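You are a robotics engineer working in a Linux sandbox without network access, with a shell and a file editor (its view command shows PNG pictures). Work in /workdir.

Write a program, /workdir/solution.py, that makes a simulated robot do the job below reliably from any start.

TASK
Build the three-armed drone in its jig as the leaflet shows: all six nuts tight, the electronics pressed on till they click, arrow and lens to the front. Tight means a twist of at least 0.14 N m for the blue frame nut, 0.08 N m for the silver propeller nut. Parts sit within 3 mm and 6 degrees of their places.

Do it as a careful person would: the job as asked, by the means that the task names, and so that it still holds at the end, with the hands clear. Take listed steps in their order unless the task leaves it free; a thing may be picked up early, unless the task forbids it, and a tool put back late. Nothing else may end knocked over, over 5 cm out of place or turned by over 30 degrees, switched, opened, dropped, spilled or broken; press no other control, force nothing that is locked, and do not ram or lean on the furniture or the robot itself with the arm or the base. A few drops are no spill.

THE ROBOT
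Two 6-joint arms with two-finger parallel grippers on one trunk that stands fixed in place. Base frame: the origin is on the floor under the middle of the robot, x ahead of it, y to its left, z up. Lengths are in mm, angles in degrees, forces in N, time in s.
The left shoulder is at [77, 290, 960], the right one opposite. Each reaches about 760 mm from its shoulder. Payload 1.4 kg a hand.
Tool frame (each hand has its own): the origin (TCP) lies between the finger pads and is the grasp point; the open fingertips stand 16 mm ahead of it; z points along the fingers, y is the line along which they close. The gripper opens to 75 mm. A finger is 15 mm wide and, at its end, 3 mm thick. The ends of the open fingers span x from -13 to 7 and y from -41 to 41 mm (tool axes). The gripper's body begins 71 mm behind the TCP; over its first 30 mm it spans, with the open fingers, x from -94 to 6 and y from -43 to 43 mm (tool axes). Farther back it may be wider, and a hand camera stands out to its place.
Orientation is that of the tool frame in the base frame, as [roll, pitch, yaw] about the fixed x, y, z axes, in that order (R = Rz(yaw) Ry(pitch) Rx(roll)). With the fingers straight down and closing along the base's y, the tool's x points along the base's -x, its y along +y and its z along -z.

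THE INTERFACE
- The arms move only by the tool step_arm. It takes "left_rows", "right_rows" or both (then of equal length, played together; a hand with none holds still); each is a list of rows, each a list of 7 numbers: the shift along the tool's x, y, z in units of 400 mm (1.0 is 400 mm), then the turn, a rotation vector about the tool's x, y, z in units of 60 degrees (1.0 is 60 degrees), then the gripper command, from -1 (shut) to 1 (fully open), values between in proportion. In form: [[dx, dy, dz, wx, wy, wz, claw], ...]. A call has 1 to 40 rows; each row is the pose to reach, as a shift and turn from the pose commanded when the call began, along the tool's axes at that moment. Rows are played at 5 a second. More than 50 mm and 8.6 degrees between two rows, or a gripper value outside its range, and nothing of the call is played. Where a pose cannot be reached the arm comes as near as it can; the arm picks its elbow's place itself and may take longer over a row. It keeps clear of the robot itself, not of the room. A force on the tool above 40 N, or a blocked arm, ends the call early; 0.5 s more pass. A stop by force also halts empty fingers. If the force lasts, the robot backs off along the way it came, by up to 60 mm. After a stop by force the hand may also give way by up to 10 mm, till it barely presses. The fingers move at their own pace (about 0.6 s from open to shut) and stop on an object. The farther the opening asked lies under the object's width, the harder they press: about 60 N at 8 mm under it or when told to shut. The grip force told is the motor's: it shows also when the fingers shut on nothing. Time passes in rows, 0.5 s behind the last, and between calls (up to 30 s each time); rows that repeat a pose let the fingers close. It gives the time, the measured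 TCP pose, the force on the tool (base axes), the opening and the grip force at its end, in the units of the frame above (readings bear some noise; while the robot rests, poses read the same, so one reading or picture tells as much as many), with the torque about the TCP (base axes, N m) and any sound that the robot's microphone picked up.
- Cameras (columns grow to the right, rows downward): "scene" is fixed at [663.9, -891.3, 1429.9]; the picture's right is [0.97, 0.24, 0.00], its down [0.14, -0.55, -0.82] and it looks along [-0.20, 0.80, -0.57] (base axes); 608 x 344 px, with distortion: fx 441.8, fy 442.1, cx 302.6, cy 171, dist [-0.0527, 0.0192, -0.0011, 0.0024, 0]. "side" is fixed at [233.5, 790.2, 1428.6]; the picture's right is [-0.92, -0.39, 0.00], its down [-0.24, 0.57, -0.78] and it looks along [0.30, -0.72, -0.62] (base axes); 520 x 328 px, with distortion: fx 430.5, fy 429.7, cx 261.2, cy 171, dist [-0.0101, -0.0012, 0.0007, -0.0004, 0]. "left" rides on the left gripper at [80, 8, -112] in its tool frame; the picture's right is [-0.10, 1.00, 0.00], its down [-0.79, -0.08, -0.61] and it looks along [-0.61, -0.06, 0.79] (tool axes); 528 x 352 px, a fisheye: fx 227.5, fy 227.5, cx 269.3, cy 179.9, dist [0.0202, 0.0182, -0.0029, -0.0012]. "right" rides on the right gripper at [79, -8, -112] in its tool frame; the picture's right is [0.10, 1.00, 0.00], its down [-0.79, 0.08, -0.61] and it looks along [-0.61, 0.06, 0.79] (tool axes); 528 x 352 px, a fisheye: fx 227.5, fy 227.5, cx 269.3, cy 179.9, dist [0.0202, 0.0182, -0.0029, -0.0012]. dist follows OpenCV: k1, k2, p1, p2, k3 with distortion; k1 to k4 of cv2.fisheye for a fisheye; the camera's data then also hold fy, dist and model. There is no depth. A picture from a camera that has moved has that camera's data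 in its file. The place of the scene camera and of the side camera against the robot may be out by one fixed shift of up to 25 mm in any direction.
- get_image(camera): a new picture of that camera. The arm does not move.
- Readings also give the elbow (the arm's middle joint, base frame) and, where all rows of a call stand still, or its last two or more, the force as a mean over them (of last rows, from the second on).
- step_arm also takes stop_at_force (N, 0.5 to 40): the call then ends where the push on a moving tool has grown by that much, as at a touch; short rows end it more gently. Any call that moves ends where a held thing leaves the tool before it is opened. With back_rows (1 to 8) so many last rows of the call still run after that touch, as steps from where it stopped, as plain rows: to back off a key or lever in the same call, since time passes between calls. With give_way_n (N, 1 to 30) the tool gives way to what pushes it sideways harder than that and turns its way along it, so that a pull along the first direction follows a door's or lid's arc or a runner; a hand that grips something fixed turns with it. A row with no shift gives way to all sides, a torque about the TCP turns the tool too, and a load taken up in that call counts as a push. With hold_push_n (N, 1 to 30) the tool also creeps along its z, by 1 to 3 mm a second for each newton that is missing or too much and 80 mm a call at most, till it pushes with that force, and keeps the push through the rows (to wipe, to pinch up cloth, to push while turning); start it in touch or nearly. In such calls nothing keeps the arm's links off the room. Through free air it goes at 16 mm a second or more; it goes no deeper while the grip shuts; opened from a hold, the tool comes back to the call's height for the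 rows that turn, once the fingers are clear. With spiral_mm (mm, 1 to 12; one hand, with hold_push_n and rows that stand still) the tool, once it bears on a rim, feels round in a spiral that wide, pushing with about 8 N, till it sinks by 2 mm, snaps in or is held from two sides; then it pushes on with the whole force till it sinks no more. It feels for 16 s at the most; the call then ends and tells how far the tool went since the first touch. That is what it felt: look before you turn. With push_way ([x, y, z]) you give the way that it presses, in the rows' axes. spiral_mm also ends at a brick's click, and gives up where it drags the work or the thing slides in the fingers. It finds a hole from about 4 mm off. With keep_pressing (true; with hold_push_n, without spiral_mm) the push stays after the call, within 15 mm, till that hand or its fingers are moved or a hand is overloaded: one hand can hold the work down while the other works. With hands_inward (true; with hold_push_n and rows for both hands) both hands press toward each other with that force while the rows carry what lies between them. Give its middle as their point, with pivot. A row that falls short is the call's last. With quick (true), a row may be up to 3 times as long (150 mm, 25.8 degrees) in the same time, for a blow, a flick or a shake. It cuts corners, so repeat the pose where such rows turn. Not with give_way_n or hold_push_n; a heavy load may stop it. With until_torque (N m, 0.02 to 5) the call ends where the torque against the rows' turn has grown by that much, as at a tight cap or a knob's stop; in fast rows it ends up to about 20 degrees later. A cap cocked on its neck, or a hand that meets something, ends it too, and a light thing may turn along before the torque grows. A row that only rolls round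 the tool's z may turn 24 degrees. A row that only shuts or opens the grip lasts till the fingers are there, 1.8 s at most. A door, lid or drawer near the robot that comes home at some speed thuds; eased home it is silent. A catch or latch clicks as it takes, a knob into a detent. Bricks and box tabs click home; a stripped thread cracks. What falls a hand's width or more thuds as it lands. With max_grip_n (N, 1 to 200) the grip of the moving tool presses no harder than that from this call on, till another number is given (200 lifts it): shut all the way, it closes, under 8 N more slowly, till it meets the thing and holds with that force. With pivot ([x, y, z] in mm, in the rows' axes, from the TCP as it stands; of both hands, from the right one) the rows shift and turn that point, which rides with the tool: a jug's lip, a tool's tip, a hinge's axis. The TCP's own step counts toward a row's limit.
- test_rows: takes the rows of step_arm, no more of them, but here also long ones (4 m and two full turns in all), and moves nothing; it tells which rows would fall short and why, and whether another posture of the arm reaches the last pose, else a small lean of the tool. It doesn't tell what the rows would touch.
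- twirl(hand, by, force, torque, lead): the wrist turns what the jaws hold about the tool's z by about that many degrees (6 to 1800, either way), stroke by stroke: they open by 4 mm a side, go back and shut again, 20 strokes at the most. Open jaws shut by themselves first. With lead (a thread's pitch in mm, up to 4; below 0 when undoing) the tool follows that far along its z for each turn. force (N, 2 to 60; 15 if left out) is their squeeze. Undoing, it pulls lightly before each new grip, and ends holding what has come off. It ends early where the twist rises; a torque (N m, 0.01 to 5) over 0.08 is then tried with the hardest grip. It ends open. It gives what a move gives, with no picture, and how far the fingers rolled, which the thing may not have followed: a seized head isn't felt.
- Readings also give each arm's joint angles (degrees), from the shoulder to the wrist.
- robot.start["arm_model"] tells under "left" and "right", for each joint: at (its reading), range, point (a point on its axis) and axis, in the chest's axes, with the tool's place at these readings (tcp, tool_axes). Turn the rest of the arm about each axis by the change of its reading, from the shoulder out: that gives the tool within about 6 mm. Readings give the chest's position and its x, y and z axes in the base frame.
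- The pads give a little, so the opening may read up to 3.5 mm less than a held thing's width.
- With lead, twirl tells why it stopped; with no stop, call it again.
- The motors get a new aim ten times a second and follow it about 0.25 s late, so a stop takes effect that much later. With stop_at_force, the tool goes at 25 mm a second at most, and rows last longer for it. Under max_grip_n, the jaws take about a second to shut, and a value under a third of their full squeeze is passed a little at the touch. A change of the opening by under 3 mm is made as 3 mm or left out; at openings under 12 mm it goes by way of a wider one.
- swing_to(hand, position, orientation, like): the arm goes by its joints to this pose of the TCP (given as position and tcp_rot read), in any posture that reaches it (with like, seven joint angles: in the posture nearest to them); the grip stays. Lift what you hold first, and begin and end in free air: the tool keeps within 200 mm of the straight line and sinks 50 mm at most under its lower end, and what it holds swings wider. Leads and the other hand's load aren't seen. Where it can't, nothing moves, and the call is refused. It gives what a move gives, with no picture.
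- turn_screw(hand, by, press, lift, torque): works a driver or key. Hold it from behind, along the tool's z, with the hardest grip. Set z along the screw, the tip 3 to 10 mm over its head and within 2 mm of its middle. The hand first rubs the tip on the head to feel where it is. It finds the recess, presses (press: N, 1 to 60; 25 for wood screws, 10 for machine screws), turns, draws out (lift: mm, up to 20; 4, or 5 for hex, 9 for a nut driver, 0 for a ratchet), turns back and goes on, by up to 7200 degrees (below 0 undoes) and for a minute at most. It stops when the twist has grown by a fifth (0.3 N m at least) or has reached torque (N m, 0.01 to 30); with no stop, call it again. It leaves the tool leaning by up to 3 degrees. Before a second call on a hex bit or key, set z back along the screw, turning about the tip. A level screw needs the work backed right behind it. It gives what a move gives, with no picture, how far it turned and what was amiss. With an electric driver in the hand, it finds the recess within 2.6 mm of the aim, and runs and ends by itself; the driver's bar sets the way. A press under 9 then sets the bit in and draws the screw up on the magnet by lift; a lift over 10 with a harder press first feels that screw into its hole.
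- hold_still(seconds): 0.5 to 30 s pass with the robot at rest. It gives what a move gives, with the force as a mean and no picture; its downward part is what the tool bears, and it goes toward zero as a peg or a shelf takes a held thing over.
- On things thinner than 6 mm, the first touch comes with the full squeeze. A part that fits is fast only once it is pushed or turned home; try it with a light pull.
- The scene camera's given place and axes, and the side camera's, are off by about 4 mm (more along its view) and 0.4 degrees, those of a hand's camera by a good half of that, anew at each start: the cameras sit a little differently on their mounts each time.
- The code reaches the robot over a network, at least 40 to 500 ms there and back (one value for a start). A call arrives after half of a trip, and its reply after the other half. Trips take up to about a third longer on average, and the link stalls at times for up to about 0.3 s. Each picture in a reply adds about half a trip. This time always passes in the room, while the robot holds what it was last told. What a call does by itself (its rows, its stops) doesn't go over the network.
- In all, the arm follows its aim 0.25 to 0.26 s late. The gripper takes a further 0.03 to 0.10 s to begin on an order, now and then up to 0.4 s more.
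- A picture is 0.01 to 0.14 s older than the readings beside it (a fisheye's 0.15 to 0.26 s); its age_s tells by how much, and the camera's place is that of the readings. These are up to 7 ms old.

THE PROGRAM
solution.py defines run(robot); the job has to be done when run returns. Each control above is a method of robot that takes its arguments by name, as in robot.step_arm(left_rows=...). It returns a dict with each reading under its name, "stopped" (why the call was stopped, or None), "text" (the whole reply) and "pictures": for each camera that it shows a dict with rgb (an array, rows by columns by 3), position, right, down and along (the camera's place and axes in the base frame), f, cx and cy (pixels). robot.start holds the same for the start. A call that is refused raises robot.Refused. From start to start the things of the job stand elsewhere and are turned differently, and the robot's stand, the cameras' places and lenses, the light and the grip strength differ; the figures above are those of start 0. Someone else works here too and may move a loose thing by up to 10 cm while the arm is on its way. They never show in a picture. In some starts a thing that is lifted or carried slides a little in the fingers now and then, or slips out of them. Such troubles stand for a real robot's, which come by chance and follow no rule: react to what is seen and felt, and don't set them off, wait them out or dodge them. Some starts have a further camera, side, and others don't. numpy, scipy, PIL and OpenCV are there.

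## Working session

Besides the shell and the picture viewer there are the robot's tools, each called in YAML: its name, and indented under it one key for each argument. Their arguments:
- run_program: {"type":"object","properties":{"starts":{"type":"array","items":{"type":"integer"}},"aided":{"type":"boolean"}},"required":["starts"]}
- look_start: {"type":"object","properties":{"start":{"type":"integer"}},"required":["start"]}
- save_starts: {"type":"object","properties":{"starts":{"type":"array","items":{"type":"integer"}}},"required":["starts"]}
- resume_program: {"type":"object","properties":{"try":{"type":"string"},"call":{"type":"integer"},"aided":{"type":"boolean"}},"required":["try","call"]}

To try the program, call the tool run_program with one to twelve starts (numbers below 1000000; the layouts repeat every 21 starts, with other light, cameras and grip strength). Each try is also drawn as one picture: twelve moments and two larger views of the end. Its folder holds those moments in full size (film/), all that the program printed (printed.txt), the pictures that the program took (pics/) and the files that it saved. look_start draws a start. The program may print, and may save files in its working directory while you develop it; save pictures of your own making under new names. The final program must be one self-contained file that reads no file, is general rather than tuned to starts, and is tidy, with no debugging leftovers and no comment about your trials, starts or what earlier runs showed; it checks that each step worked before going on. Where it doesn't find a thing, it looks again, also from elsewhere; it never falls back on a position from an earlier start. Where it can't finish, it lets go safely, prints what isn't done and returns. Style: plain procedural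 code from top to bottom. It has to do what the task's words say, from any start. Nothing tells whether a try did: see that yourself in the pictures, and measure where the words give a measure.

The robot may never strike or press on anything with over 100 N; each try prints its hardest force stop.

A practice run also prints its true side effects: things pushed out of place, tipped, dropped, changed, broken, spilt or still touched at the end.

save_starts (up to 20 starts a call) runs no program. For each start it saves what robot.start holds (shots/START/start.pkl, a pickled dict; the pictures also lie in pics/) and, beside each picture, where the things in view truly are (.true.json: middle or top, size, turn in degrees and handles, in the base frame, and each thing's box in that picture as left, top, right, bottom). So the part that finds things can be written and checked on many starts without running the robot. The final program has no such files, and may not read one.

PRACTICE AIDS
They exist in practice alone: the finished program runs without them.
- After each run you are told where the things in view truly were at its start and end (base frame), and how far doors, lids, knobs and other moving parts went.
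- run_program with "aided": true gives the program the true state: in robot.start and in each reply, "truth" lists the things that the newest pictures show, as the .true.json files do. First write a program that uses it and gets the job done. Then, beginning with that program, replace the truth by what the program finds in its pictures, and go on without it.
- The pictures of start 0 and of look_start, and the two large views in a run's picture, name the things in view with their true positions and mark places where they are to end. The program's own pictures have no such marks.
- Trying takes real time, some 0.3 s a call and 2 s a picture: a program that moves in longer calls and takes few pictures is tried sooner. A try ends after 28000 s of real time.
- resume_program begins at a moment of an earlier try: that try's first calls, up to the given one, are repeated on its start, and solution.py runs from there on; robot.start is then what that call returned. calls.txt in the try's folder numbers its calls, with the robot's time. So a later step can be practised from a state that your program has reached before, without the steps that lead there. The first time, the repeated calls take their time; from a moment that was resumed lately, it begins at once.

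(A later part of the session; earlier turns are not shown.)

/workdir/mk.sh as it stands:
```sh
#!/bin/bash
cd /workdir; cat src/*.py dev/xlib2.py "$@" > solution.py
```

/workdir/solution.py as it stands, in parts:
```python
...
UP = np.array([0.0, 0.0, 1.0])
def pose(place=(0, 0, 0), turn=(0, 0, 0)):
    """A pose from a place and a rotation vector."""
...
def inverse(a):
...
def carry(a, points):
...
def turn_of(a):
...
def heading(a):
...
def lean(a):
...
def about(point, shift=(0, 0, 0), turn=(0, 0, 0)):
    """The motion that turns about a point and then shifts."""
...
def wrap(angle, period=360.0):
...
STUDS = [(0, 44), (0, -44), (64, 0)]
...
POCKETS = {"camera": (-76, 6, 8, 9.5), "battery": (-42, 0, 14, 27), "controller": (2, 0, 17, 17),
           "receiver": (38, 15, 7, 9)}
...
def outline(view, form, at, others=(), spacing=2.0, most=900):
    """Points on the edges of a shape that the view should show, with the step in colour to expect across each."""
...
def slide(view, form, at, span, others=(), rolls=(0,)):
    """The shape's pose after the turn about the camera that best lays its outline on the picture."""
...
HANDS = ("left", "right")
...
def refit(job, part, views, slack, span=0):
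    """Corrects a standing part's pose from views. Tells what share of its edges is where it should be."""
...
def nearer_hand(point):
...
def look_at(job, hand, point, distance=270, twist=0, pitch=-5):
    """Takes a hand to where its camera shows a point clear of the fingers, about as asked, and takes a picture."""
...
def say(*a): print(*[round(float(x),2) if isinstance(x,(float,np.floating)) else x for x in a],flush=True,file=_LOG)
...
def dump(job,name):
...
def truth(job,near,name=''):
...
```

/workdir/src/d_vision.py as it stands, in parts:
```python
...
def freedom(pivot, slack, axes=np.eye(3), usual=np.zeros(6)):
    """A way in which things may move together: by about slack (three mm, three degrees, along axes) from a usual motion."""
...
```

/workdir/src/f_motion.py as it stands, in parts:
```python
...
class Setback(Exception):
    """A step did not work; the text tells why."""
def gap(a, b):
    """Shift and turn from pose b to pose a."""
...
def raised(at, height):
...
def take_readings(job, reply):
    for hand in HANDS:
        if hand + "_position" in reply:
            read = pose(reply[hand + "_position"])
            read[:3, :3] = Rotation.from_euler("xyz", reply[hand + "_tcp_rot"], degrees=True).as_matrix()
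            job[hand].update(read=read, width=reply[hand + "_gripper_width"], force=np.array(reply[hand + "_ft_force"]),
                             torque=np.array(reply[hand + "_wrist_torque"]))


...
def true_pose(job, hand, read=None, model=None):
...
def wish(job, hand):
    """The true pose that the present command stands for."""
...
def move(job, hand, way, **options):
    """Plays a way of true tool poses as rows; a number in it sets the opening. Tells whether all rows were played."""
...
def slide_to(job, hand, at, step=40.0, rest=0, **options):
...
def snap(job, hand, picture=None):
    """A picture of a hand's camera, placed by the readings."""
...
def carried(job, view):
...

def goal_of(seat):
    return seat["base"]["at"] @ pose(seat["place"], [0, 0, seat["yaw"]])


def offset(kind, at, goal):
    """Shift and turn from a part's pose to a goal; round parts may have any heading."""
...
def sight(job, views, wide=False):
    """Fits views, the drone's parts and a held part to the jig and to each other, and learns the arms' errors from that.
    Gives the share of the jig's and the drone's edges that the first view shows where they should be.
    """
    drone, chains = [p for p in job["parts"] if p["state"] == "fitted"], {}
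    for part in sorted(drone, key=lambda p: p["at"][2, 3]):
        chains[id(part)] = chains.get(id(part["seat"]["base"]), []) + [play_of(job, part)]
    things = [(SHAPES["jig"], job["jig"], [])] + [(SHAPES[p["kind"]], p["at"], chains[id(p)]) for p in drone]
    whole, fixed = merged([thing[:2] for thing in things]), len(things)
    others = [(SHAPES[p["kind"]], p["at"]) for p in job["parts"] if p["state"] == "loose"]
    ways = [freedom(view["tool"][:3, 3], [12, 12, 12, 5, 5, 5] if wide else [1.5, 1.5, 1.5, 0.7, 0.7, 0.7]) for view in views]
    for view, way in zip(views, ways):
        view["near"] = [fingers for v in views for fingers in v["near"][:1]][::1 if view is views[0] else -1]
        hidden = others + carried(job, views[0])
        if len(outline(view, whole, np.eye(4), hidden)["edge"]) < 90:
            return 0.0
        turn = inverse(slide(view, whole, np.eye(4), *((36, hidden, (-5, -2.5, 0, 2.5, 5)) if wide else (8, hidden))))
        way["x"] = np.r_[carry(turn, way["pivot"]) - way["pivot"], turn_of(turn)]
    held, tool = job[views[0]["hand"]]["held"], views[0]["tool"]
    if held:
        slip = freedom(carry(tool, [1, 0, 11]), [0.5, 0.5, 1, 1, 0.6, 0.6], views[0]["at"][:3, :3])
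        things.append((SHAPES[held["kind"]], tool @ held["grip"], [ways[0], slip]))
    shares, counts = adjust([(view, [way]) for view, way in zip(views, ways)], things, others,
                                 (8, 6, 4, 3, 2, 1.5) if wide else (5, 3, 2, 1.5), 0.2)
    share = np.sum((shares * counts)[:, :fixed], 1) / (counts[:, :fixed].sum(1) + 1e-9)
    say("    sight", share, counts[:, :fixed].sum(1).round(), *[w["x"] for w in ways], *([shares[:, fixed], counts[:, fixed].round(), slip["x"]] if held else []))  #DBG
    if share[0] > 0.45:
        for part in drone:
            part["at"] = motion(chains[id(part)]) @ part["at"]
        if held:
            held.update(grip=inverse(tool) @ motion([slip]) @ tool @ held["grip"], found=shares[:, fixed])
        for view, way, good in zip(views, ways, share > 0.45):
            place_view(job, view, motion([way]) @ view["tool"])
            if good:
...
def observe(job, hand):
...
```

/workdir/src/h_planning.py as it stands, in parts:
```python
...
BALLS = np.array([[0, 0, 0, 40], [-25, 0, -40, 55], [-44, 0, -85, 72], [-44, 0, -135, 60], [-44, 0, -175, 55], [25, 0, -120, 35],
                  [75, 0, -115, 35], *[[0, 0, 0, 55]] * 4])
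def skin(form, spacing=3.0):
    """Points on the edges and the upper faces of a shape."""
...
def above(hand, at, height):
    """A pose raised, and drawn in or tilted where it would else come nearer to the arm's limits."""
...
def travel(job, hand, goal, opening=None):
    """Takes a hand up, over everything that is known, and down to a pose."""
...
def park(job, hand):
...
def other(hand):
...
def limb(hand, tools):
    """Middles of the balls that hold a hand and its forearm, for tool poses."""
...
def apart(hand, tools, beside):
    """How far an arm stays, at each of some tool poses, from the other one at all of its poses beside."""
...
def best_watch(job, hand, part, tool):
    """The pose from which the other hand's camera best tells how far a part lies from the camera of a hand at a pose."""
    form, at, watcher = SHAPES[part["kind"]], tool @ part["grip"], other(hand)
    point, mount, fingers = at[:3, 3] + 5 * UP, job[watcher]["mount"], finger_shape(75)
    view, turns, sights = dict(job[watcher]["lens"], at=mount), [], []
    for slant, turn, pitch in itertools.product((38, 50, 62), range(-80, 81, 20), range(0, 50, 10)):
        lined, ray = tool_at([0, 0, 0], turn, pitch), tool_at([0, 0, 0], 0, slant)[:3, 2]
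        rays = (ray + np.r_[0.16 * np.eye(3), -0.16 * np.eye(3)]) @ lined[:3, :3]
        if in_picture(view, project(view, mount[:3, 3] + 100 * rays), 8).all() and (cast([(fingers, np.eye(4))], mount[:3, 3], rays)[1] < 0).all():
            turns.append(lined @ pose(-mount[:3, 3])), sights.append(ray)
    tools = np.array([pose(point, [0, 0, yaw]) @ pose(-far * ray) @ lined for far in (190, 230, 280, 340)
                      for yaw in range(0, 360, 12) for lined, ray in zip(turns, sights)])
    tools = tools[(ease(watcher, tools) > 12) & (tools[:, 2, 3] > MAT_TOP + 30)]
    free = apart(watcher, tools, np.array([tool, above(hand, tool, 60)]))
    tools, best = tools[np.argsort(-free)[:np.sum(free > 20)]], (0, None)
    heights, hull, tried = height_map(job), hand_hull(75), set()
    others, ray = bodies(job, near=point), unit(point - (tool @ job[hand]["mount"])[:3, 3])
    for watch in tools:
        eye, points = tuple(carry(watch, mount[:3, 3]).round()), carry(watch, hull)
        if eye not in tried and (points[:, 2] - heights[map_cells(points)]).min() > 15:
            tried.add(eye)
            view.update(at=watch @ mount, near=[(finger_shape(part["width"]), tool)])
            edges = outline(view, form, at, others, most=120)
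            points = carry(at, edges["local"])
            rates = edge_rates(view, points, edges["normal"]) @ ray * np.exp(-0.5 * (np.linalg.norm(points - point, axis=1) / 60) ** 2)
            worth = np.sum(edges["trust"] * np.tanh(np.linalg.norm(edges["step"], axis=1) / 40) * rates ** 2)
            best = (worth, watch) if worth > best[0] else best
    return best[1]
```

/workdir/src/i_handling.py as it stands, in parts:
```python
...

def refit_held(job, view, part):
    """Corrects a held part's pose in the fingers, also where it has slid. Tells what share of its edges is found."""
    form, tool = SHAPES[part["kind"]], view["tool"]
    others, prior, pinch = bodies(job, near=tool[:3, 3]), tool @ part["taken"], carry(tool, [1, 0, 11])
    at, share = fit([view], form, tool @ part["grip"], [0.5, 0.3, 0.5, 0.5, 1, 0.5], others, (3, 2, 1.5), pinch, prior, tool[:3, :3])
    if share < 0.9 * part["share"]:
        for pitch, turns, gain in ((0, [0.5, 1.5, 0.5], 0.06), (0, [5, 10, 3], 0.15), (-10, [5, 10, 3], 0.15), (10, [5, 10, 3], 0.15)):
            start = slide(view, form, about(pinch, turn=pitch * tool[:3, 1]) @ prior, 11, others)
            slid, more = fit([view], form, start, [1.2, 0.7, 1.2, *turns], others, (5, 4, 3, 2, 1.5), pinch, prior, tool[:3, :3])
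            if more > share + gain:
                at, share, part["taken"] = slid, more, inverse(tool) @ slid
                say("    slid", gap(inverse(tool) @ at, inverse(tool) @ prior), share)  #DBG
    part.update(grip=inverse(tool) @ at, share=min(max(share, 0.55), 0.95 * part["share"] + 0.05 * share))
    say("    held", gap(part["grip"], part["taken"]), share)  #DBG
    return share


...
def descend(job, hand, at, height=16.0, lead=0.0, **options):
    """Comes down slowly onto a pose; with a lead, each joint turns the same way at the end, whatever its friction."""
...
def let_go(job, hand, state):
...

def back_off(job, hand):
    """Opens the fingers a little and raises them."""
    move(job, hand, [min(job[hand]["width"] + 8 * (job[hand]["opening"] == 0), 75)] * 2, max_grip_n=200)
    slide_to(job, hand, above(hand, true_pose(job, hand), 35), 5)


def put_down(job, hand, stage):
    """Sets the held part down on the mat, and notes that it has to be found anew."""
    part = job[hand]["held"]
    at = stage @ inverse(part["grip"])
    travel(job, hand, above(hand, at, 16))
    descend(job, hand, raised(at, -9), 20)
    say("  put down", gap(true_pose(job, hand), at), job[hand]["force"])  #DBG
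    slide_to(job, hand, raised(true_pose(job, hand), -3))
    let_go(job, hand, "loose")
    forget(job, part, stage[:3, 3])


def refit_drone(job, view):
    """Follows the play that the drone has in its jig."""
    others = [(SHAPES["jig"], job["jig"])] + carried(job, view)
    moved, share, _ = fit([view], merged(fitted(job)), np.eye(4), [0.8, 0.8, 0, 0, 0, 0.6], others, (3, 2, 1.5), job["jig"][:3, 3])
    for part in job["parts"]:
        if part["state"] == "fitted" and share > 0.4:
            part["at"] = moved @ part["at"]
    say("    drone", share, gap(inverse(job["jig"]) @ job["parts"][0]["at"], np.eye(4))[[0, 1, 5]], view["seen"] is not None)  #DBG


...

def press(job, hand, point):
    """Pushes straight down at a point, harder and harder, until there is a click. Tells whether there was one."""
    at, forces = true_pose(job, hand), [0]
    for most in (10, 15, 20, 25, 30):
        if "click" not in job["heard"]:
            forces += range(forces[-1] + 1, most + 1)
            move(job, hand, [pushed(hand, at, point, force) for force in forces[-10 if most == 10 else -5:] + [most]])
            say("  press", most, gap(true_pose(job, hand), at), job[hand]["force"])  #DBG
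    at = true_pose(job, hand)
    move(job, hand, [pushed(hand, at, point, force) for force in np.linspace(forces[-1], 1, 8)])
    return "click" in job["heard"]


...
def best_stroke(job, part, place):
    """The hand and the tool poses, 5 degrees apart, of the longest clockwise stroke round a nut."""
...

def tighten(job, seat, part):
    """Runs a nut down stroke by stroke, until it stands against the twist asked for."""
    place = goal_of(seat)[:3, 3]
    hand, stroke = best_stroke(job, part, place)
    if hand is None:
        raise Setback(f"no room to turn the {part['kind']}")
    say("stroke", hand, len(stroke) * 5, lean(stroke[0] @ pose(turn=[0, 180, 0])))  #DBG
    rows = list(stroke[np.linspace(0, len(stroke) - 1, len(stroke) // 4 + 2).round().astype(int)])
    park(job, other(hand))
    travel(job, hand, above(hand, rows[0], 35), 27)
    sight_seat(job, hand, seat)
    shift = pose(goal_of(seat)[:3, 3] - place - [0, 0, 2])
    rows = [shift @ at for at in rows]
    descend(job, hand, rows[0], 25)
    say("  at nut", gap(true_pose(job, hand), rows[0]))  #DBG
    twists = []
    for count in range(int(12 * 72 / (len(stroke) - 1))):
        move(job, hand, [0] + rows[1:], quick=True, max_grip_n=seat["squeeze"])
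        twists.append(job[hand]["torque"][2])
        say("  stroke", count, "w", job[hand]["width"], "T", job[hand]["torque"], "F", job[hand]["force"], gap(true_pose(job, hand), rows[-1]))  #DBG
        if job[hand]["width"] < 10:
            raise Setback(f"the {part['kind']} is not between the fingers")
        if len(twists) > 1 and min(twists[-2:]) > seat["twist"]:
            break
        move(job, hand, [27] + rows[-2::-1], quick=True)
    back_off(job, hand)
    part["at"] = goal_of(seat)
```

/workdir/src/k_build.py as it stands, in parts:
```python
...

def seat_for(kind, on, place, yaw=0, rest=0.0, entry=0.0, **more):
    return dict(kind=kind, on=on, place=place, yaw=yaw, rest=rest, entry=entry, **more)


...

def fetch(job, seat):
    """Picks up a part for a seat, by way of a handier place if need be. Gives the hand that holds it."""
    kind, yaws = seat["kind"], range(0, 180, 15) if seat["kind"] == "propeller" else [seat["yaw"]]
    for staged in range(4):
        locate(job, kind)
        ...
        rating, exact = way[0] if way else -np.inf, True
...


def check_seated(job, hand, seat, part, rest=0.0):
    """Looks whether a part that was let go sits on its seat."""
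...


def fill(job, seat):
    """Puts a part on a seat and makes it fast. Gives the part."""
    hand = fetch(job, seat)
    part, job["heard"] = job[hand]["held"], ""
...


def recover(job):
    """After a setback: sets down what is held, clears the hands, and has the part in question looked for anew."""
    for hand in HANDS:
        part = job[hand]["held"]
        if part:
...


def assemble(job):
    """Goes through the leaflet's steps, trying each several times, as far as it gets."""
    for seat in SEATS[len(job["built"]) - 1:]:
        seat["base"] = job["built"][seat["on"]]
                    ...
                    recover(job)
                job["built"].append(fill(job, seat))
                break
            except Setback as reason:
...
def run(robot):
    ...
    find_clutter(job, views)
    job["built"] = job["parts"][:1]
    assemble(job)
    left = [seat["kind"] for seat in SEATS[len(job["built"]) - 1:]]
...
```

```bash
cd /workdir; cat > /tmp/sub.py <<'E'
def sub(p,old,new,cnt=1):
    p='/workdir/src/'+p; s=open(p).read(); assert old in s,(p,old); open(p,'w').write(s.replace(old,new) if cnt==0 else s.replace(old,new,cnt))
def cut(p,a,b,new):
    p='/workdir/src/'+p; s=open(p).read(); i=s.index(a); j=s.index(b,i) if b else len(s); open(p,'w').write(s[:i]+new+s[j:])
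E
python - <<'E'
exec(open('/tmp/sub.py').read())
cut('f_motion.py','    ways = [freedom(view["tool"]','    held, tool = job','''    hidden, fingers, ways = others + carried(job, views[0]), views[0]["near"], []
    views = [view for view in views if len(outline(view, whole, np.eye(4), hidden)["edge"]) >= 90 or view is views[0]]
    for view in views:
        view["near"] = view["near"] + fingers * (view is not views[0])
        way = freedom(view["tool"][:3, 3], [12, 12, 12, 5, 5, 5] if wide else [1.5, 1.5, 1.5, 0.7, 0.7, 0.7])
        turn = inverse(slide(view, whole, np.eye(4), *((36, hidden, (-5, -2.5, 0, 2.5, 5)) if wide else (8, hidden))))
        ways.append(dict(way, x=np.r_[carry(turn, way["pivot"]) - way["pivot"], turn_of(turn)]))
''')
sub('f_motion.py','''    share = np.sum((shares * counts)[:, :fixed], 1) / (counts[:, :fixed].sum(1) + 1e-9)
''','''    share = np.sum((shares * counts)[:, :fixed], 1) / np.maximum(counts[:, :fixed].sum(1), 100)
''')
sub('h_planning.py','''    free = apart(watcher, tools, np.array([tool, above(hand, tool, 60)]))
''','''    beside = np.array([tool, above(hand, tool, 60)])
    swept = np.concatenate([carry(over @ part["grip"], skin(form)[::25]) for over in beside])
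    free = np.minimum(apart(watcher, tools, beside), np.min(
        np.linalg.norm(limb(watcher, tools)[:, :3, None] - swept, axis=-1) - BALLS[:3, 3:], (1, 2)))
''')
cut('i_handling.py','def goal_of','def refit_held','')
cut('i_handling.py','def back_off','def put_down','''def back_off(job, hand):
    """Stops bearing on anything, opens the fingers a little and raises them."""
    at, opening = true_pose(job, hand), min(job[hand]["width"] + 9 * (job[hand]["opening"] == 0), 75)
    move(job, hand, [at, at, opening, opening], max_grip_n=200)
    slide_to(job, hand, above(hand, at, 35), 5)


''')
sub('i_handling.py','''    slide_to(job, hand, raised(true_pose(job, hand), -3))
    let_go''','''    let_go''')
cut('i_handling.py','def refit_drone','def press','''def look_both(job, hand):
    """Pictures of a hand's camera and of the other one, fitted to the jig, the drone and what the hand holds."""
    views, part = [snap(job, hand), snap(job, other(hand))], job[hand]["held"]
    if part:
        refit_held(job, views[0], part)
    if sight(job, views) < 0.45 and sight(job, views, True) < 0.45:
        raise Setback("the drone does not look as it should")
    if part:
        part["taken"] = part["grip"]
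    say("    drone", gap(inverse(job["jig"]) @ job["parts"][0]["at"], np.eye(4)))  #DBG
    return views


def misfit(job, hand, seat):
    """Shift and turn that would bring the held part onto its seat, as the cameras show both, and the part's place."""
    part = job[hand]["held"]
    at = look_both(job, hand)[0]["tool"] @ part["grip"]
    miss = offset(part["kind"], at, raised(goal_of(seat), seat["rest"]))
    say("  misfit", job["robot"].n, miss, "F", job[hand]["force"], "lag", gap(job[hand]["read"], job[hand]["aim"])[:3], "at", carry(inverse(job["jig"]), at[:3, 3]))  #DBG
    return miss, at[:3, 3]


def line_up(job, hand, seat):
    """Holds the part right over its seat, with the other hand watching. Gives the wish that would seat it."""
    height, part = seat["entry"] + 4.5, job[hand]["held"]
    at = raised(goal_of(seat) @ inverse(part["grip"]), seat["rest"] + height - 2.5)
    travel(job, hand, above(hand, at, 22))
    watch = best_watch(job, hand, part, raised(at, -2))
    if watch is not None:
        travel(job, other(hand), watch, 75)
        say("  watch", watch[:3, 3], gap(true_pose(job, other(hand)), watch))  #DBG
    for gain in (1.0, 0.7, 0.5):
        descend(job, hand, at, 20, 1)
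        miss, place = misfit(job, hand, seat)
        miss[2] += height
        at = about(place, gain * miss[:3], gain * miss[3:]) @ wish(job, hand)
        if np.linalg.norm(miss[:2]) < 1.5 and np.abs(miss[2:]).max() < 1.5:
            break
    return raised(at, -height)


def insert(job, hand, seat):
    """Lowers the held part onto its seat, hop by hop where it stays on a rim, and presses home what has to click."""
    home, entry, entered = line_up(job, hand, seat), seat["entry"], False
    for attempt in range(10):
        if not entered:
            descend(job, hand, raised(home, entry - 4.5), 25, 1)
            miss, place = misfit(job, hand, seat)
        if entered or miss[2] > 2.2 - entry:
            if entered:
                slide_to(job, hand, raised(home, 12), 2.5)
            slide_to(job, hand, raised(home, -3.5), 2.5, 1)
            miss, place = misfit(job, hand, seat)
            entered = miss[2] > 12 - entry
        if "clicks" in seat:
            if (miss[2] > 2.2 - entry or np.linalg.norm(miss[:2]) < 1.0) and press(job, hand, goal_of(seat)[:3, 3]):
                return
        elif miss[2] > -2.5:
            return
        home = about(place, 0.7 * miss[:3] * [1, 1, 0], 0.7 * miss[3:] * UP) @ home
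    raise Setback(f"the {seat['kind']} does not go onto its seat")


''')
cut('i_handling.py','def tighten',None,'''def tighten(job, seat, part):
    """Runs a nut down stroke by stroke, and slowly at the end, until it stands against the twist asked for."""
    place = goal_of(seat)[:3, 3]
    hand, stroke = best_stroke(job, part, place)
    if hand is None:
        raise Setback(f"no room to turn the {part['kind']}")
    say("stroke", hand, len(stroke) * 5, lean(stroke[0] @ pose(turn=[0, 180, 0])))  #DBG
    park(job, other(hand))
    travel(job, hand, above(hand, stroke[0], 30), 27)
    view = observe(job, hand)
    stroke = pose(goal_of(seat)[:3, 3] - place - gap(view["tool"], true_pose(job, hand))[:3] / 2) @ stroke
    rows = list(stroke[np.linspace(0, len(stroke) - 1, len(stroke) // 4 + 2).round().astype(int)])
    descend(job, hand, raised(rows[0], -1), 25)
    say("  at nut", gap(true_pose(job, hand), rows[0]))  #DBG
    arm, turned, k, twists, slow = job[hand], 0, 0, [0], False
    while min(twists[-2:]) < seat["twist"]:
        if k >= len(stroke) - 2:
            move(job, hand, [27] + rows[-2::-1], quick=True)
            k = 0
        if slow:
            move(job, hand, [0] * (k == 0) + list(stroke[k + 1:k + 3]), max_grip_n=seat["squeeze"])
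        else:
            rest = [row for row in rows if wrap(heading(row @ inverse(stroke[k])) + 100) < 97]
            slow = not move(job, hand, [0] * (k == 0) + rest, quick=True, max_grip_n=seat["squeeze"], until_torque=0.6 * seat["twist"])
        reached = max(np.argmin([np.linalg.norm(gap(at, wish(job, hand))[3:]) for at in stroke]), k + 1)
        turned, k = turned + 5 * (reached - k), reached
        twists.append(arm["torque"][2])
        slow = max(twists[-2:]) > 0.5 * seat["twist"] or slow and reached < len(stroke) - 2 and len(twists) % 3
        say("  stroke", turned, k, "w", arm["width"], "T", arm["torque"], "F", arm["force"], gap(true_pose(job, hand), stroke[k]))  #DBG
        if arm["width"] < 10 or turned > 14 * 360:
            raise Setback(f"the {part['kind']} does not get tight")
    back_off(job, hand)
''')
cut('k_build.py','def check_seated','def recover','''def check_seated(job, hand, seat, rest):
    """Looks, if need be from several places, whether the part that was let go sits on its seat."""
    part, best = seat["part"], (0, None)
    part.update(state="loose", seat=seat, play=seat["play"])
    for twist in (None, 50, -50, 0):
        if twist is None:
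            views = look_both(job, hand)
        else:
            views = views[-1:] + [look_at(job, hand, goal_of(seat)[:3, 3], 200, twist)]
            sight(job, views[-1:])
        goal = raised(goal_of(seat), rest)
        for tip in (0, -4.5, -9) if part["kind"] == "plate" else (0,):
            trial = dict(part, at=goal @ about([-7, 0, 0], turn=[0, tip, 0]))
            part["state"] = "held"
            share = refit(job, trial, views, [1.5, 1.5, 2, 1.5, 2.5, 2 + 6 * (part["kind"] == "propeller")])
            best = (share, trial["at"]) if share > best[0] else best
        miss = offset(part["kind"], goal if best[1] is None else best[1], goal)
        say("CHECK", part["kind"], best[0], miss)  #DBG
        truth(job, goal[:3, 3], {"frame nut": "blue", "propeller nut": "silver", "propeller": "orange"}.get(part["kind"], part["kind"]))  #DBG
        if best[0] > 0.4 and np.linalg.norm(miss[:3]) < 3 and (np.abs(miss[3:]) < 4 + np.array(seat["play"][3:]).max()).all():
            part.update(state="fitted", at=best[1])
            return
    part.update(state="loose", at=goal if best[1] is None else best[1])
    seat["part"] = None
    raise Setback(f"the {part['kind']} is not on its seat")


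def fill(job, seat):
    """Puts a part on a seat, unless one is there already, and makes it fast."""
    hand = nearer_hand(goal_of(seat)[:3, 3])
    if seat["part"] is None:
        hand = fetch(job, seat)
        part, job["heard"] = job[hand]["held"], ""
        dump(job, "held%d" % (len(job["built"]) - 1))  #DBG
        insert(job, hand, seat)
        let_go(job, hand, "loose")
        seat["part"], job["target"] = part, None
        check_seated(job, hand, seat, seat["rest"] * ("twist" in seat))
    if "twist" in seat:
        dump(job, "rest%d" % (len(job["built"]) - 1))  #DBG
        hand = tighten(job, seat, seat["part"])
        for part in job["built"]:
            if part["kind"] == "plate":
                part.update(at=goal_of(part["seat"]), play=TIGHT)
        check_seated(job, hand, seat, 0)


''')
sub('i_handling.py','''does not get tight")
    back_off(job, hand)
''','''does not get tight")
    back_off(job, hand)
    return hand
''')
cut('k_build.py','def seat_for','def fetch','''TIGHT = [0.3, 0.3, 0.4, 0.3, 0.3, 0.3]


def seat_for(kind, on, place, yaw=0, rest=0.0, entry=0.0, play=TIGHT, **more):
    return dict(kind=kind, on=on, place=place, yaw=yaw, rest=rest, entry=entry, play=play, part=None, **more)


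def leaflet():
    return [
        *[seat_for("arm", 0, (*stud, 30), yaw, entry=23.5, play=TIGHT[:5] + [2]) for stud, yaw in zip(STUDS, (90, -90, 0))],
        seat_for("plate", 0, (0, 0, 39.5), entry=14.5, play=[0.4, 0.4, 1.5, 0.5, 10, 0.5]),
        *[seat_for("frame nut", 0, (*stud, 42.3), rest=6, entry=6, play=[0.3, 0.3, 10, 1, 1, 1], squeeze=35, twist=0.24) for stud in STUDS],
        *[seat_for(kind, 4, (*POCKETS[kind][:2], 2.5), entry=3.5, clicks=True) for kind in ("battery", "controller", "camera", "receiver")],
        seat_for("antenna", 4, (-78, -21, 6), entry=8.5, clicks=True),
        seat_for("GPS", 4, (38, -19, 27), entry=9, clicks=True),
        *[seat_for("propeller", on, (82, 0, 24.4), 90, entry=18.5, play=[0.4, 0.4, 0.5, 1, 1, 360]) for on in (1, 2, 3)],
        *[seat_for("propeller nut", on, (82, 0, 32.4), rest=5, entry=6, play=[0.3, 0.3, 10, 1, 1, 1], squeeze=22, twist=0.15) for on in (1, 2, 3)]]


''')
sub('k_build.py','''SEATS[len(job["built"]) - 1:]''','''job["seats"][len(job["built"]) - 1:]''',0)
sub('k_build.py','''                job["built"].append(fill(job, seat))
''','''                fill(job, seat)
                job["built"].append(seat["part"])
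''')
sub('k_build.py','''    job["built"] = job["parts"][:1]
''','''    job.update(built=job["parts"][:1], seats=leaflet())
''')
sub('k_build.py','''    for hand in HANDS:
        park(job, hand)
    print''','''    recover(job)
    for hand in HANDS:
        park(job, hand)
    print''')
E
cat > dev/x18.py <<'E'
_run=run
def leaflet(_l=leaflet): return _l()[:9]
E
./mk.sh dev/x18.py; python -c "import ast;ast.parse(open('/workdir/solution.py').read())"; python -m pyflakes solution.py 2>&1 | head
```

```text
python3.13: No module named pyflakes
```

```bash
cd /workdir; python - <<'E'
exec(open('/tmp/sub.py').read())
cut('i_handling.py','    rows = list(stroke[np','        say("  stroke"','''    marks = np.linspace(0, len(stroke) - 1, len(stroke) // 4 + 2).round().astype(int)
    descend(job, hand, raised(stroke[0], -1), 25)
    say("  at nut", gap(true_pose(job, hand), stroke[0]))  #DBG
    arm, turned, k, twists, played = job[hand], 0, 0, [0], True
    while min(twists[-2:]) < seat["twist"]:
        if k >= len(stroke) - 2:
            move(job, hand, [27, *stroke[marks[-2::-1]]], quick=True)
            k = 0
        if played and max(twists[-2:]) < 0.5 * seat["twist"]:
            played = move(job, hand, [0] * (k == 0) + list(stroke[marks[marks > k]]), quick=True, max_grip_n=seat["squeeze"],
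                          until_torque=0.6 * seat["twist"])
        else:
            played = move(job, hand, [0] * (k == 0) + list(stroke[k + 1:k + 3]), max_grip_n=seat["squeeze"])
        reached = max(np.argmin([np.linalg.norm(gap(at, wish(job, hand))[3:]) for at in stroke]), k + 1)
        turned, k = turned + 5 * (reached - k), reached
        twists.append(arm["torque"][2])
''')
E
./mk.sh dev/x18.py; cat > /tmp/lint.py <<'E'
import ast,builtins,sys,symtable
src=open(sys.argv[1] if len(sys.argv)>1 else '/workdir/solution.py').read(); top=symtable.symtable(src,'s','exec')
g={s.get_name() for s in top.get_symbols() if s.is_assigned() or s.is_imported() or s.is_namespace()}; used=set()
def walk(t):
    for s in t.get_symbols():
        if s.is_referenced() and (s.is_global() or t is top):
            used.add(s.get_name())
            if s.get_name() not in g and not hasattr(builtins,s.get_name()): print('undefined',s.get_name(),'in',t.get_name())
    for c in t.get_children(): walk(c)
walk(top); print('unused:',sorted(g-used))
E
python /tmp/lint.py
```

```text
unused: ['_run', 'fitted', 'json', 'of', 'resume', 'state', 'tr', 'truth_parts']
```

run_program:
  starts: [0,1,4,9]
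  aided: true

```text
start 0: the program crashed; ended at 684 s after 416 calls; force stops 0; side effects: tc nut2 is still touched; picture: runs/027_start0/film.png
truly, at the start (base frame, mm): motor arm middle [349.0, -254.0, 764.0], turned -105.0 degrees; orange propeller middle [556.0, -216.0, 746.0], turned 111.0 degrees; motor arm middle [423.0, -230.0, 764.0], turned -88.0 degrees; orange propeller middle [608.0, -314.0, 746.0], turned -2.0 degrees; motor arm middle [469.0, -222.0, 764.0], turned -90.0 degrees; orange propeller middle [489.0, -362.0, 744.0], turned -12.0 degrees; upper frame plate middle [711.0, 297.0, 760.0], turned -105.0 degrees; blue frame nut middle [425.0, 155.0, 748.0], turned -6.0 degrees; blue frame nut middle [338.0, 118.0, 748.0], turned -95.0 degrees; blue frame nut middle [363.0, 173.0, 748.0], turned -94.0 degrees; silver propeller nut middle [536.0, -98.0, 751.0], turned -99.0 degrees; silver propeller nut middle [568.0, -138.0, 751.0], turned 36.0 degrees; silver propeller nut middle [678.0, 97.0, 751.0], turned 160.0 degrees; flight controller middle [410.0, 349.0, 749.0], turned 18.0 degrees; flight battery middle [443.0, 225.0, 751.0], turned -77.0 degrees; nose camera middle [348.0, -105.0, 752.0], turned 141.0 degrees
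truly, at the end (base frame, mm): motor arm middle [477.0, 100.0, 795.0], turned 88.0 degrees; orange propeller middle [556.0, -216.0, 746.0], turned 111.0 degrees; motor arm middle [476.0, -51.0, 795.0], turned -90.0 degrees; orange propeller middle [608.0, -314.0, 746.0], turned -2.0 degrees; motor arm middle [571.0, 24.0, 795.0], turned 0.0 degrees; orange propeller middle [489.0, -362.0, 744.0], turned -12.0 degrees; upper frame plate middle [468.0, 24.0, 801.0], turned -90.0 degrees; blue frame nut middle [425.0, 155.0, 748.0], turned -6.0 degrees; blue frame nut middle [338.0, 118.0, 748.0], turned -95.0 degrees; blue frame nut middle [476.0, 69.0, 792.0], turned -115.0 degrees; silver propeller nut middle [536.0, -98.0, 751.0], turned -99.0 degrees; silver propeller nut middle [568.0, -138.0, 751.0], turned 36.0 degrees; silver propeller nut middle [678.0, 97.0, 751.0], turned 160.0 degrees; flight controller middle [410.0, 349.0, 749.0], turned 18.0 degrees; flight battery middle [443.0, 225.0, 751.0], turned -77.0 degrees; nose camera middle [348.0, -105.0, 752.0], turned 141.0 degrees
Traceback (most recent call last):
  File "solution.py", line 1708, in run
    assemble(job)
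    ~~~~~~~~^^^^^
  File "solution.py", line 1688, in assemble
    fill(job, seat)
    ~~~~^^^^^^^^^^^
  File "solution.py", line 1658, in fill
    hand = tighten(job, seat, seat["part"])
  File "solution.py", line 1422, in tighten
    played = move(job, hand, [0] * (k == 0) + list(stroke[marks[marks > k]]), quick=True, max_grip_n=seat["squeeze"],
                             ~~~~^~~~~~~~~~
TypeError: can't multiply sequence by non-int of type 'numpy.bool'

start 1: the program crashed; ended at 496 s after 246 calls; force stops 0; side effects: tc nut0 is still touched; picture: runs/027_start1/film.png
truly, at the start (base frame, mm): motor arm middle [329.0, -199.0, 764.0], turned -82.0 degrees; orange propeller middle [506.0, -125.0, 746.0], turned -166.0 degrees; motor arm middle [395.0, -236.0, 764.0], turned -101.0 degrees; orange propeller middle [575.0, -191.0, 746.0], turned -20.0 degrees; motor arm middle [479.0, -223.0, 764.0], turned -83.0 degrees; orange propeller middle [513.0, -356.0, 745.0], turned 150.0 degrees; upper frame plate middle [428.0, 351.0, 764.0], turned 23.0 degrees; blue frame nut middle [327.0, 198.0, 748.0], turned -113.0 degrees; blue frame nut middle [329.0, 30.0, 748.0], turned -68.0 degrees; blue frame nut middle [388.0, 122.0, 748.0], turned -108.0 degrees; silver propeller nut middle [580.0, -58.0, 751.0], turned -80.0 degrees; silver propeller nut middle [608.0, -101.0, 751.0], turned -21.0 degrees; silver propeller nut middle [668.0, 4.0, 751.0], turned -54.0 degrees; flight controller middle [554.0, 268.0, 749.0], turned -74.0 degrees; flight battery middle [572.0, 165.0, 751.0], turned -56.0 degrees; nose camera middle [355.0, -49.0, 752.0], turned 174.0 degrees
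truly, at the end (base frame, mm): motor arm middle [571.0, 25.0, 795.0], turned 0.0 degrees; orange propeller middle [506.0, -125.0, 746.0], turned -166.0 degrees; motor arm middle [476.0, -51.0, 795.0], turned -89.0 degrees; orange propeller middle [575.0, -191.0, 746.0], turned -20.0 degrees; motor arm middle [477.0, 101.0, 795.0], turned 88.0 degrees; orange propeller middle [513.0, -356.0, 745.0], turned 150.0 degrees; upper frame plate middle [468.0, 25.0, 801.0], turned -90.0 degrees; blue frame nut middle [475.0, 69.0, 792.0], turned -151.0 degrees; blue frame nut middle [329.0, 30.0, 748.0], turned -68.0 degrees; blue frame nut middle [388.0, 122.0, 748.0], turned -108.0 degrees; silver propeller nut middle [580.0, -58.0, 751.0], turned -80.0 degrees; silver propeller nut middle [608.0, -101.0, 751.0], turned -21.0 degrees; silver propeller nut middle [668.0, 4.0, 751.0], turned -54.0 degrees; flight controller middle [554.0, 268.0, 749.0], turned -74.0 degrees; flight battery middle [572.0, 165.0, 751.0], turned -56.0 degrees; nose camera middle [355.0, -49.0, 752.0], turned 174.0 degrees
Traceback (most recent call last):
  File "solution.py", line 1708, in run
    assemble(job)
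    ~~~~~~~~^^^^^
  File "solution.py", line 1688, in assemble
    fill(job, seat)
    ~~~~^^^^^^^^^^^
  File "solution.py", line 1658, in fill
    hand = tighten(job, seat, seat["part"])
  File "solution.py", line 1425, in tighten
    played = move(job, hand, [0] * (k == 0) + list(stroke[k + 1:k + 3]), max_grip_n=seat["squeeze"])
                             ~~~~^~~~~~~~~~
TypeError: can't multiply sequence by non-int of type 'numpy.bool'

start 4: the program crashed; ended at 515 s after 291 calls; force stops 0; side effects: tc nut0 is still touched; picture: runs/027_start4/film.png
truly, at the start (base frame, mm): motor arm middle [337.0, -318.0, 764.0], turned -106.0 degrees; orange propeller middle [671.0, -255.0, 746.0], turned -139.0 degrees; motor arm middle [406.0, -285.0, 764.0], turned -91.0 degrees; orange propeller middle [742.0, -330.0, 744.0], turned 12.0 degrees; motor arm middle [463.0, -323.0, 764.0], turned -84.0 degrees; orange propeller middle [520.0, -276.0, 746.0], turned 104.0 degrees; upper frame plate middle [407.0, 200.0, 766.0], turned -46.0 degrees; blue frame nut middle [387.0, 74.0, 748.0], turned 141.0 degrees; blue frame nut middle [325.0, 38.0, 748.0], turned -83.0 degrees; blue frame nut middle [373.0, -82.0, 748.0], turned -26.0 degrees; silver propeller nut middle [599.0, -130.0, 751.0], turned -105.0 degrees; silver propeller nut middle [575.0, -212.0, 751.0], turned -91.0 degrees; silver propeller nut middle [542.0, -165.0, 751.0], turned 99.0 degrees; flight controller middle [618.0, 36.0, 749.0], turned -86.0 degrees; flight battery middle [590.0, 168.0, 751.0], turned 148.0 degrees; nose camera middle [469.0, -423.0, 752.0], turned 71.0 degrees
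truly, at the end (base frame, mm): motor arm middle [571.0, -75.0, 795.0], turned 0.0 degrees; orange propeller middle [671.0, -255.0, 746.0], turned -139.0 degrees; motor arm middle [476.0, -151.0, 795.0], turned -89.0 degrees; orange propeller middle [742.0, -330.0, 744.0], turned 12.0 degrees; motor arm middle [475.0, 1.0, 795.0], turned 90.0 degrees; orange propeller middle [520.0, -276.0, 746.0], turned 104.0 degrees; upper frame plate middle [468.0, -75.0, 801.0], turned -90.0 degrees; blue frame nut middle [475.0, -31.0, 792.0], turned 118.0 degrees; blue frame nut middle [325.0, 38.0, 748.0], turned -83.0 degrees; blue frame nut middle [373.0, -82.0, 748.0], turned -26.0 degrees; silver propeller nut middle [599.0, -130.0, 751.0], turned -105.0 degrees; silver propeller nut middle [575.0, -212.0, 751.0], turned -91.0 degrees; silver propeller nut middle [542.0, -165.0, 751.0], turned 99.0 degrees; flight controller middle [618.0, 36.0, 749.0], turned -86.0 degrees; flight battery middle [590.0, 168.0, 751.0], turned 148.0 degrees; nose camera middle [469.0, -423.0, 752.0], turned 71.0 degrees
Traceback (most recent call last):
  File "solution.py", line 1708, in run
    assemble(job)
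    ~~~~~~~~^^^^^
  File "solution.py", line 1688, in assemble
    fill(job, seat)
    ~~~~^^^^^^^^^^^
  File "solution.py", line 1658, in fill
    hand = tighten(job, seat, seat["part"])
  File "solution.py", line 1425, in tighten
    played = move(job, hand, [0] * (k == 0) + list(stroke[k + 1:k + 3]), max_grip_n=seat["squeeze"])
                             ~~~~^~~~~~~~~~
TypeError: can't multiply sequence by non-int of type 'numpy.bool'

start 9: the program crashed; ended at 938 s after 558 calls; force stops 0; side effects: tc nut1 is still touched; picture: runs/027_start9/film.png
truly, at the start (base frame, mm): motor arm middle [330.0, -243.0, 764.0], turned -98.0 degrees; orange propeller middle [690.0, 20.0, 746.0], turned 77.0 degrees; motor arm middle [404.0, -283.0, 764.0], turned -97.0 degrees; orange propeller middle [422.0, -424.0, 746.0], turned -3.0 degrees; motor arm middle [475.0, -274.0, 764.0], turned -76.0 degrees; orange propeller middle [609.0, -264.0, 746.0], turned 44.0 degrees; upper frame plate middle [433.0, 240.0, 768.0], turned -90.0 degrees; blue frame nut middle [380.0, 116.0, 748.0], turned 117.0 degrees; blue frame nut middle [350.0, -22.0, 748.0], turned -71.0 degrees; blue frame nut middle [392.0, 57.0, 748.0], turned -102.0 degrees; silver propeller nut middle [552.0, -141.0, 751.0], turned 19.0 degrees; silver propeller nut middle [588.0, -169.0, 751.0], turned -75.0 degrees; silver propeller nut middle [620.0, -131.0, 751.0], turned -56.0 degrees; flight controller middle [602.0, 51.0, 749.0], turned -86.0 degrees; flight battery middle [717.0, 289.0, 750.0], turned 58.0 degrees; nose camera middle [532.0, 82.0, 752.0], turned -114.0 degrees
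truly, at the end (base frame, mm): motor arm middle [571.0, -27.0, 795.0], turned -2.0 degrees; orange propeller middle [690.0, 20.0, 746.0], turned 77.0 degrees; motor arm middle [475.0, -101.0, 795.0], turned -90.0 degrees; orange propeller middle [422.0, -424.0, 746.0], turned -3.0 degrees; motor arm middle [477.0, 50.0, 795.0], turned 88.0 degrees; orange propeller middle [609.0, -264.0, 746.0], turned 44.0 degrees; upper frame plate middle [469.0, -25.0, 801.0], turned -91.0 degrees; blue frame nut middle [378.0, 119.0, 748.0], turned 80.0 degrees; blue frame nut middle [476.0, 19.0, 792.0], turned -114.0 degrees; blue frame nut middle [390.0, 60.0, 748.0], turned -139.0 degrees; silver propeller nut middle [552.0, -141.0, 751.0], turned 19.0 degrees; silver propeller nut middle [538.0, -197.0, 751.0], turned -70.0 degrees; silver propeller nut middle [620.0, -131.0, 751.0], turned -56.0 degrees; flight controller middle [602.0, 51.0, 749.0], turned -86.0 degrees; flight battery middle [717.0, 289.0, 750.0], turned 58.0 degrees; nose camera middle [532.0, 82.0, 752.0], turned -114.0 degrees
Setback: the frame nut does not go onto its seat.
Setback: the frame nut does not go onto its seat.
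Setback: the frame nut does not go onto its seat.
Traceback (most recent call last):
  File "solution.py", line 1708, in run
    assemble(job)
    ~~~~~~~~^^^^^
  File "solution.py", line 1688, in assemble
    fill(job, seat)
    ~~~~^^^^^^^^^^^
  File "solution.py", line 1658, in fill
    hand = tighten(job, seat, seat["part"])
  File "solution.py", line 1425, in tighten
    played = move(job, hand, [0] * (k == 0) + list(stroke[k + 1:k + 3]), max_grip_n=seat["squeeze"])
                             ~~~~^~~~~~~~~~
TypeError: can't multiply sequence by non-int of type 'numpy.bool'
```

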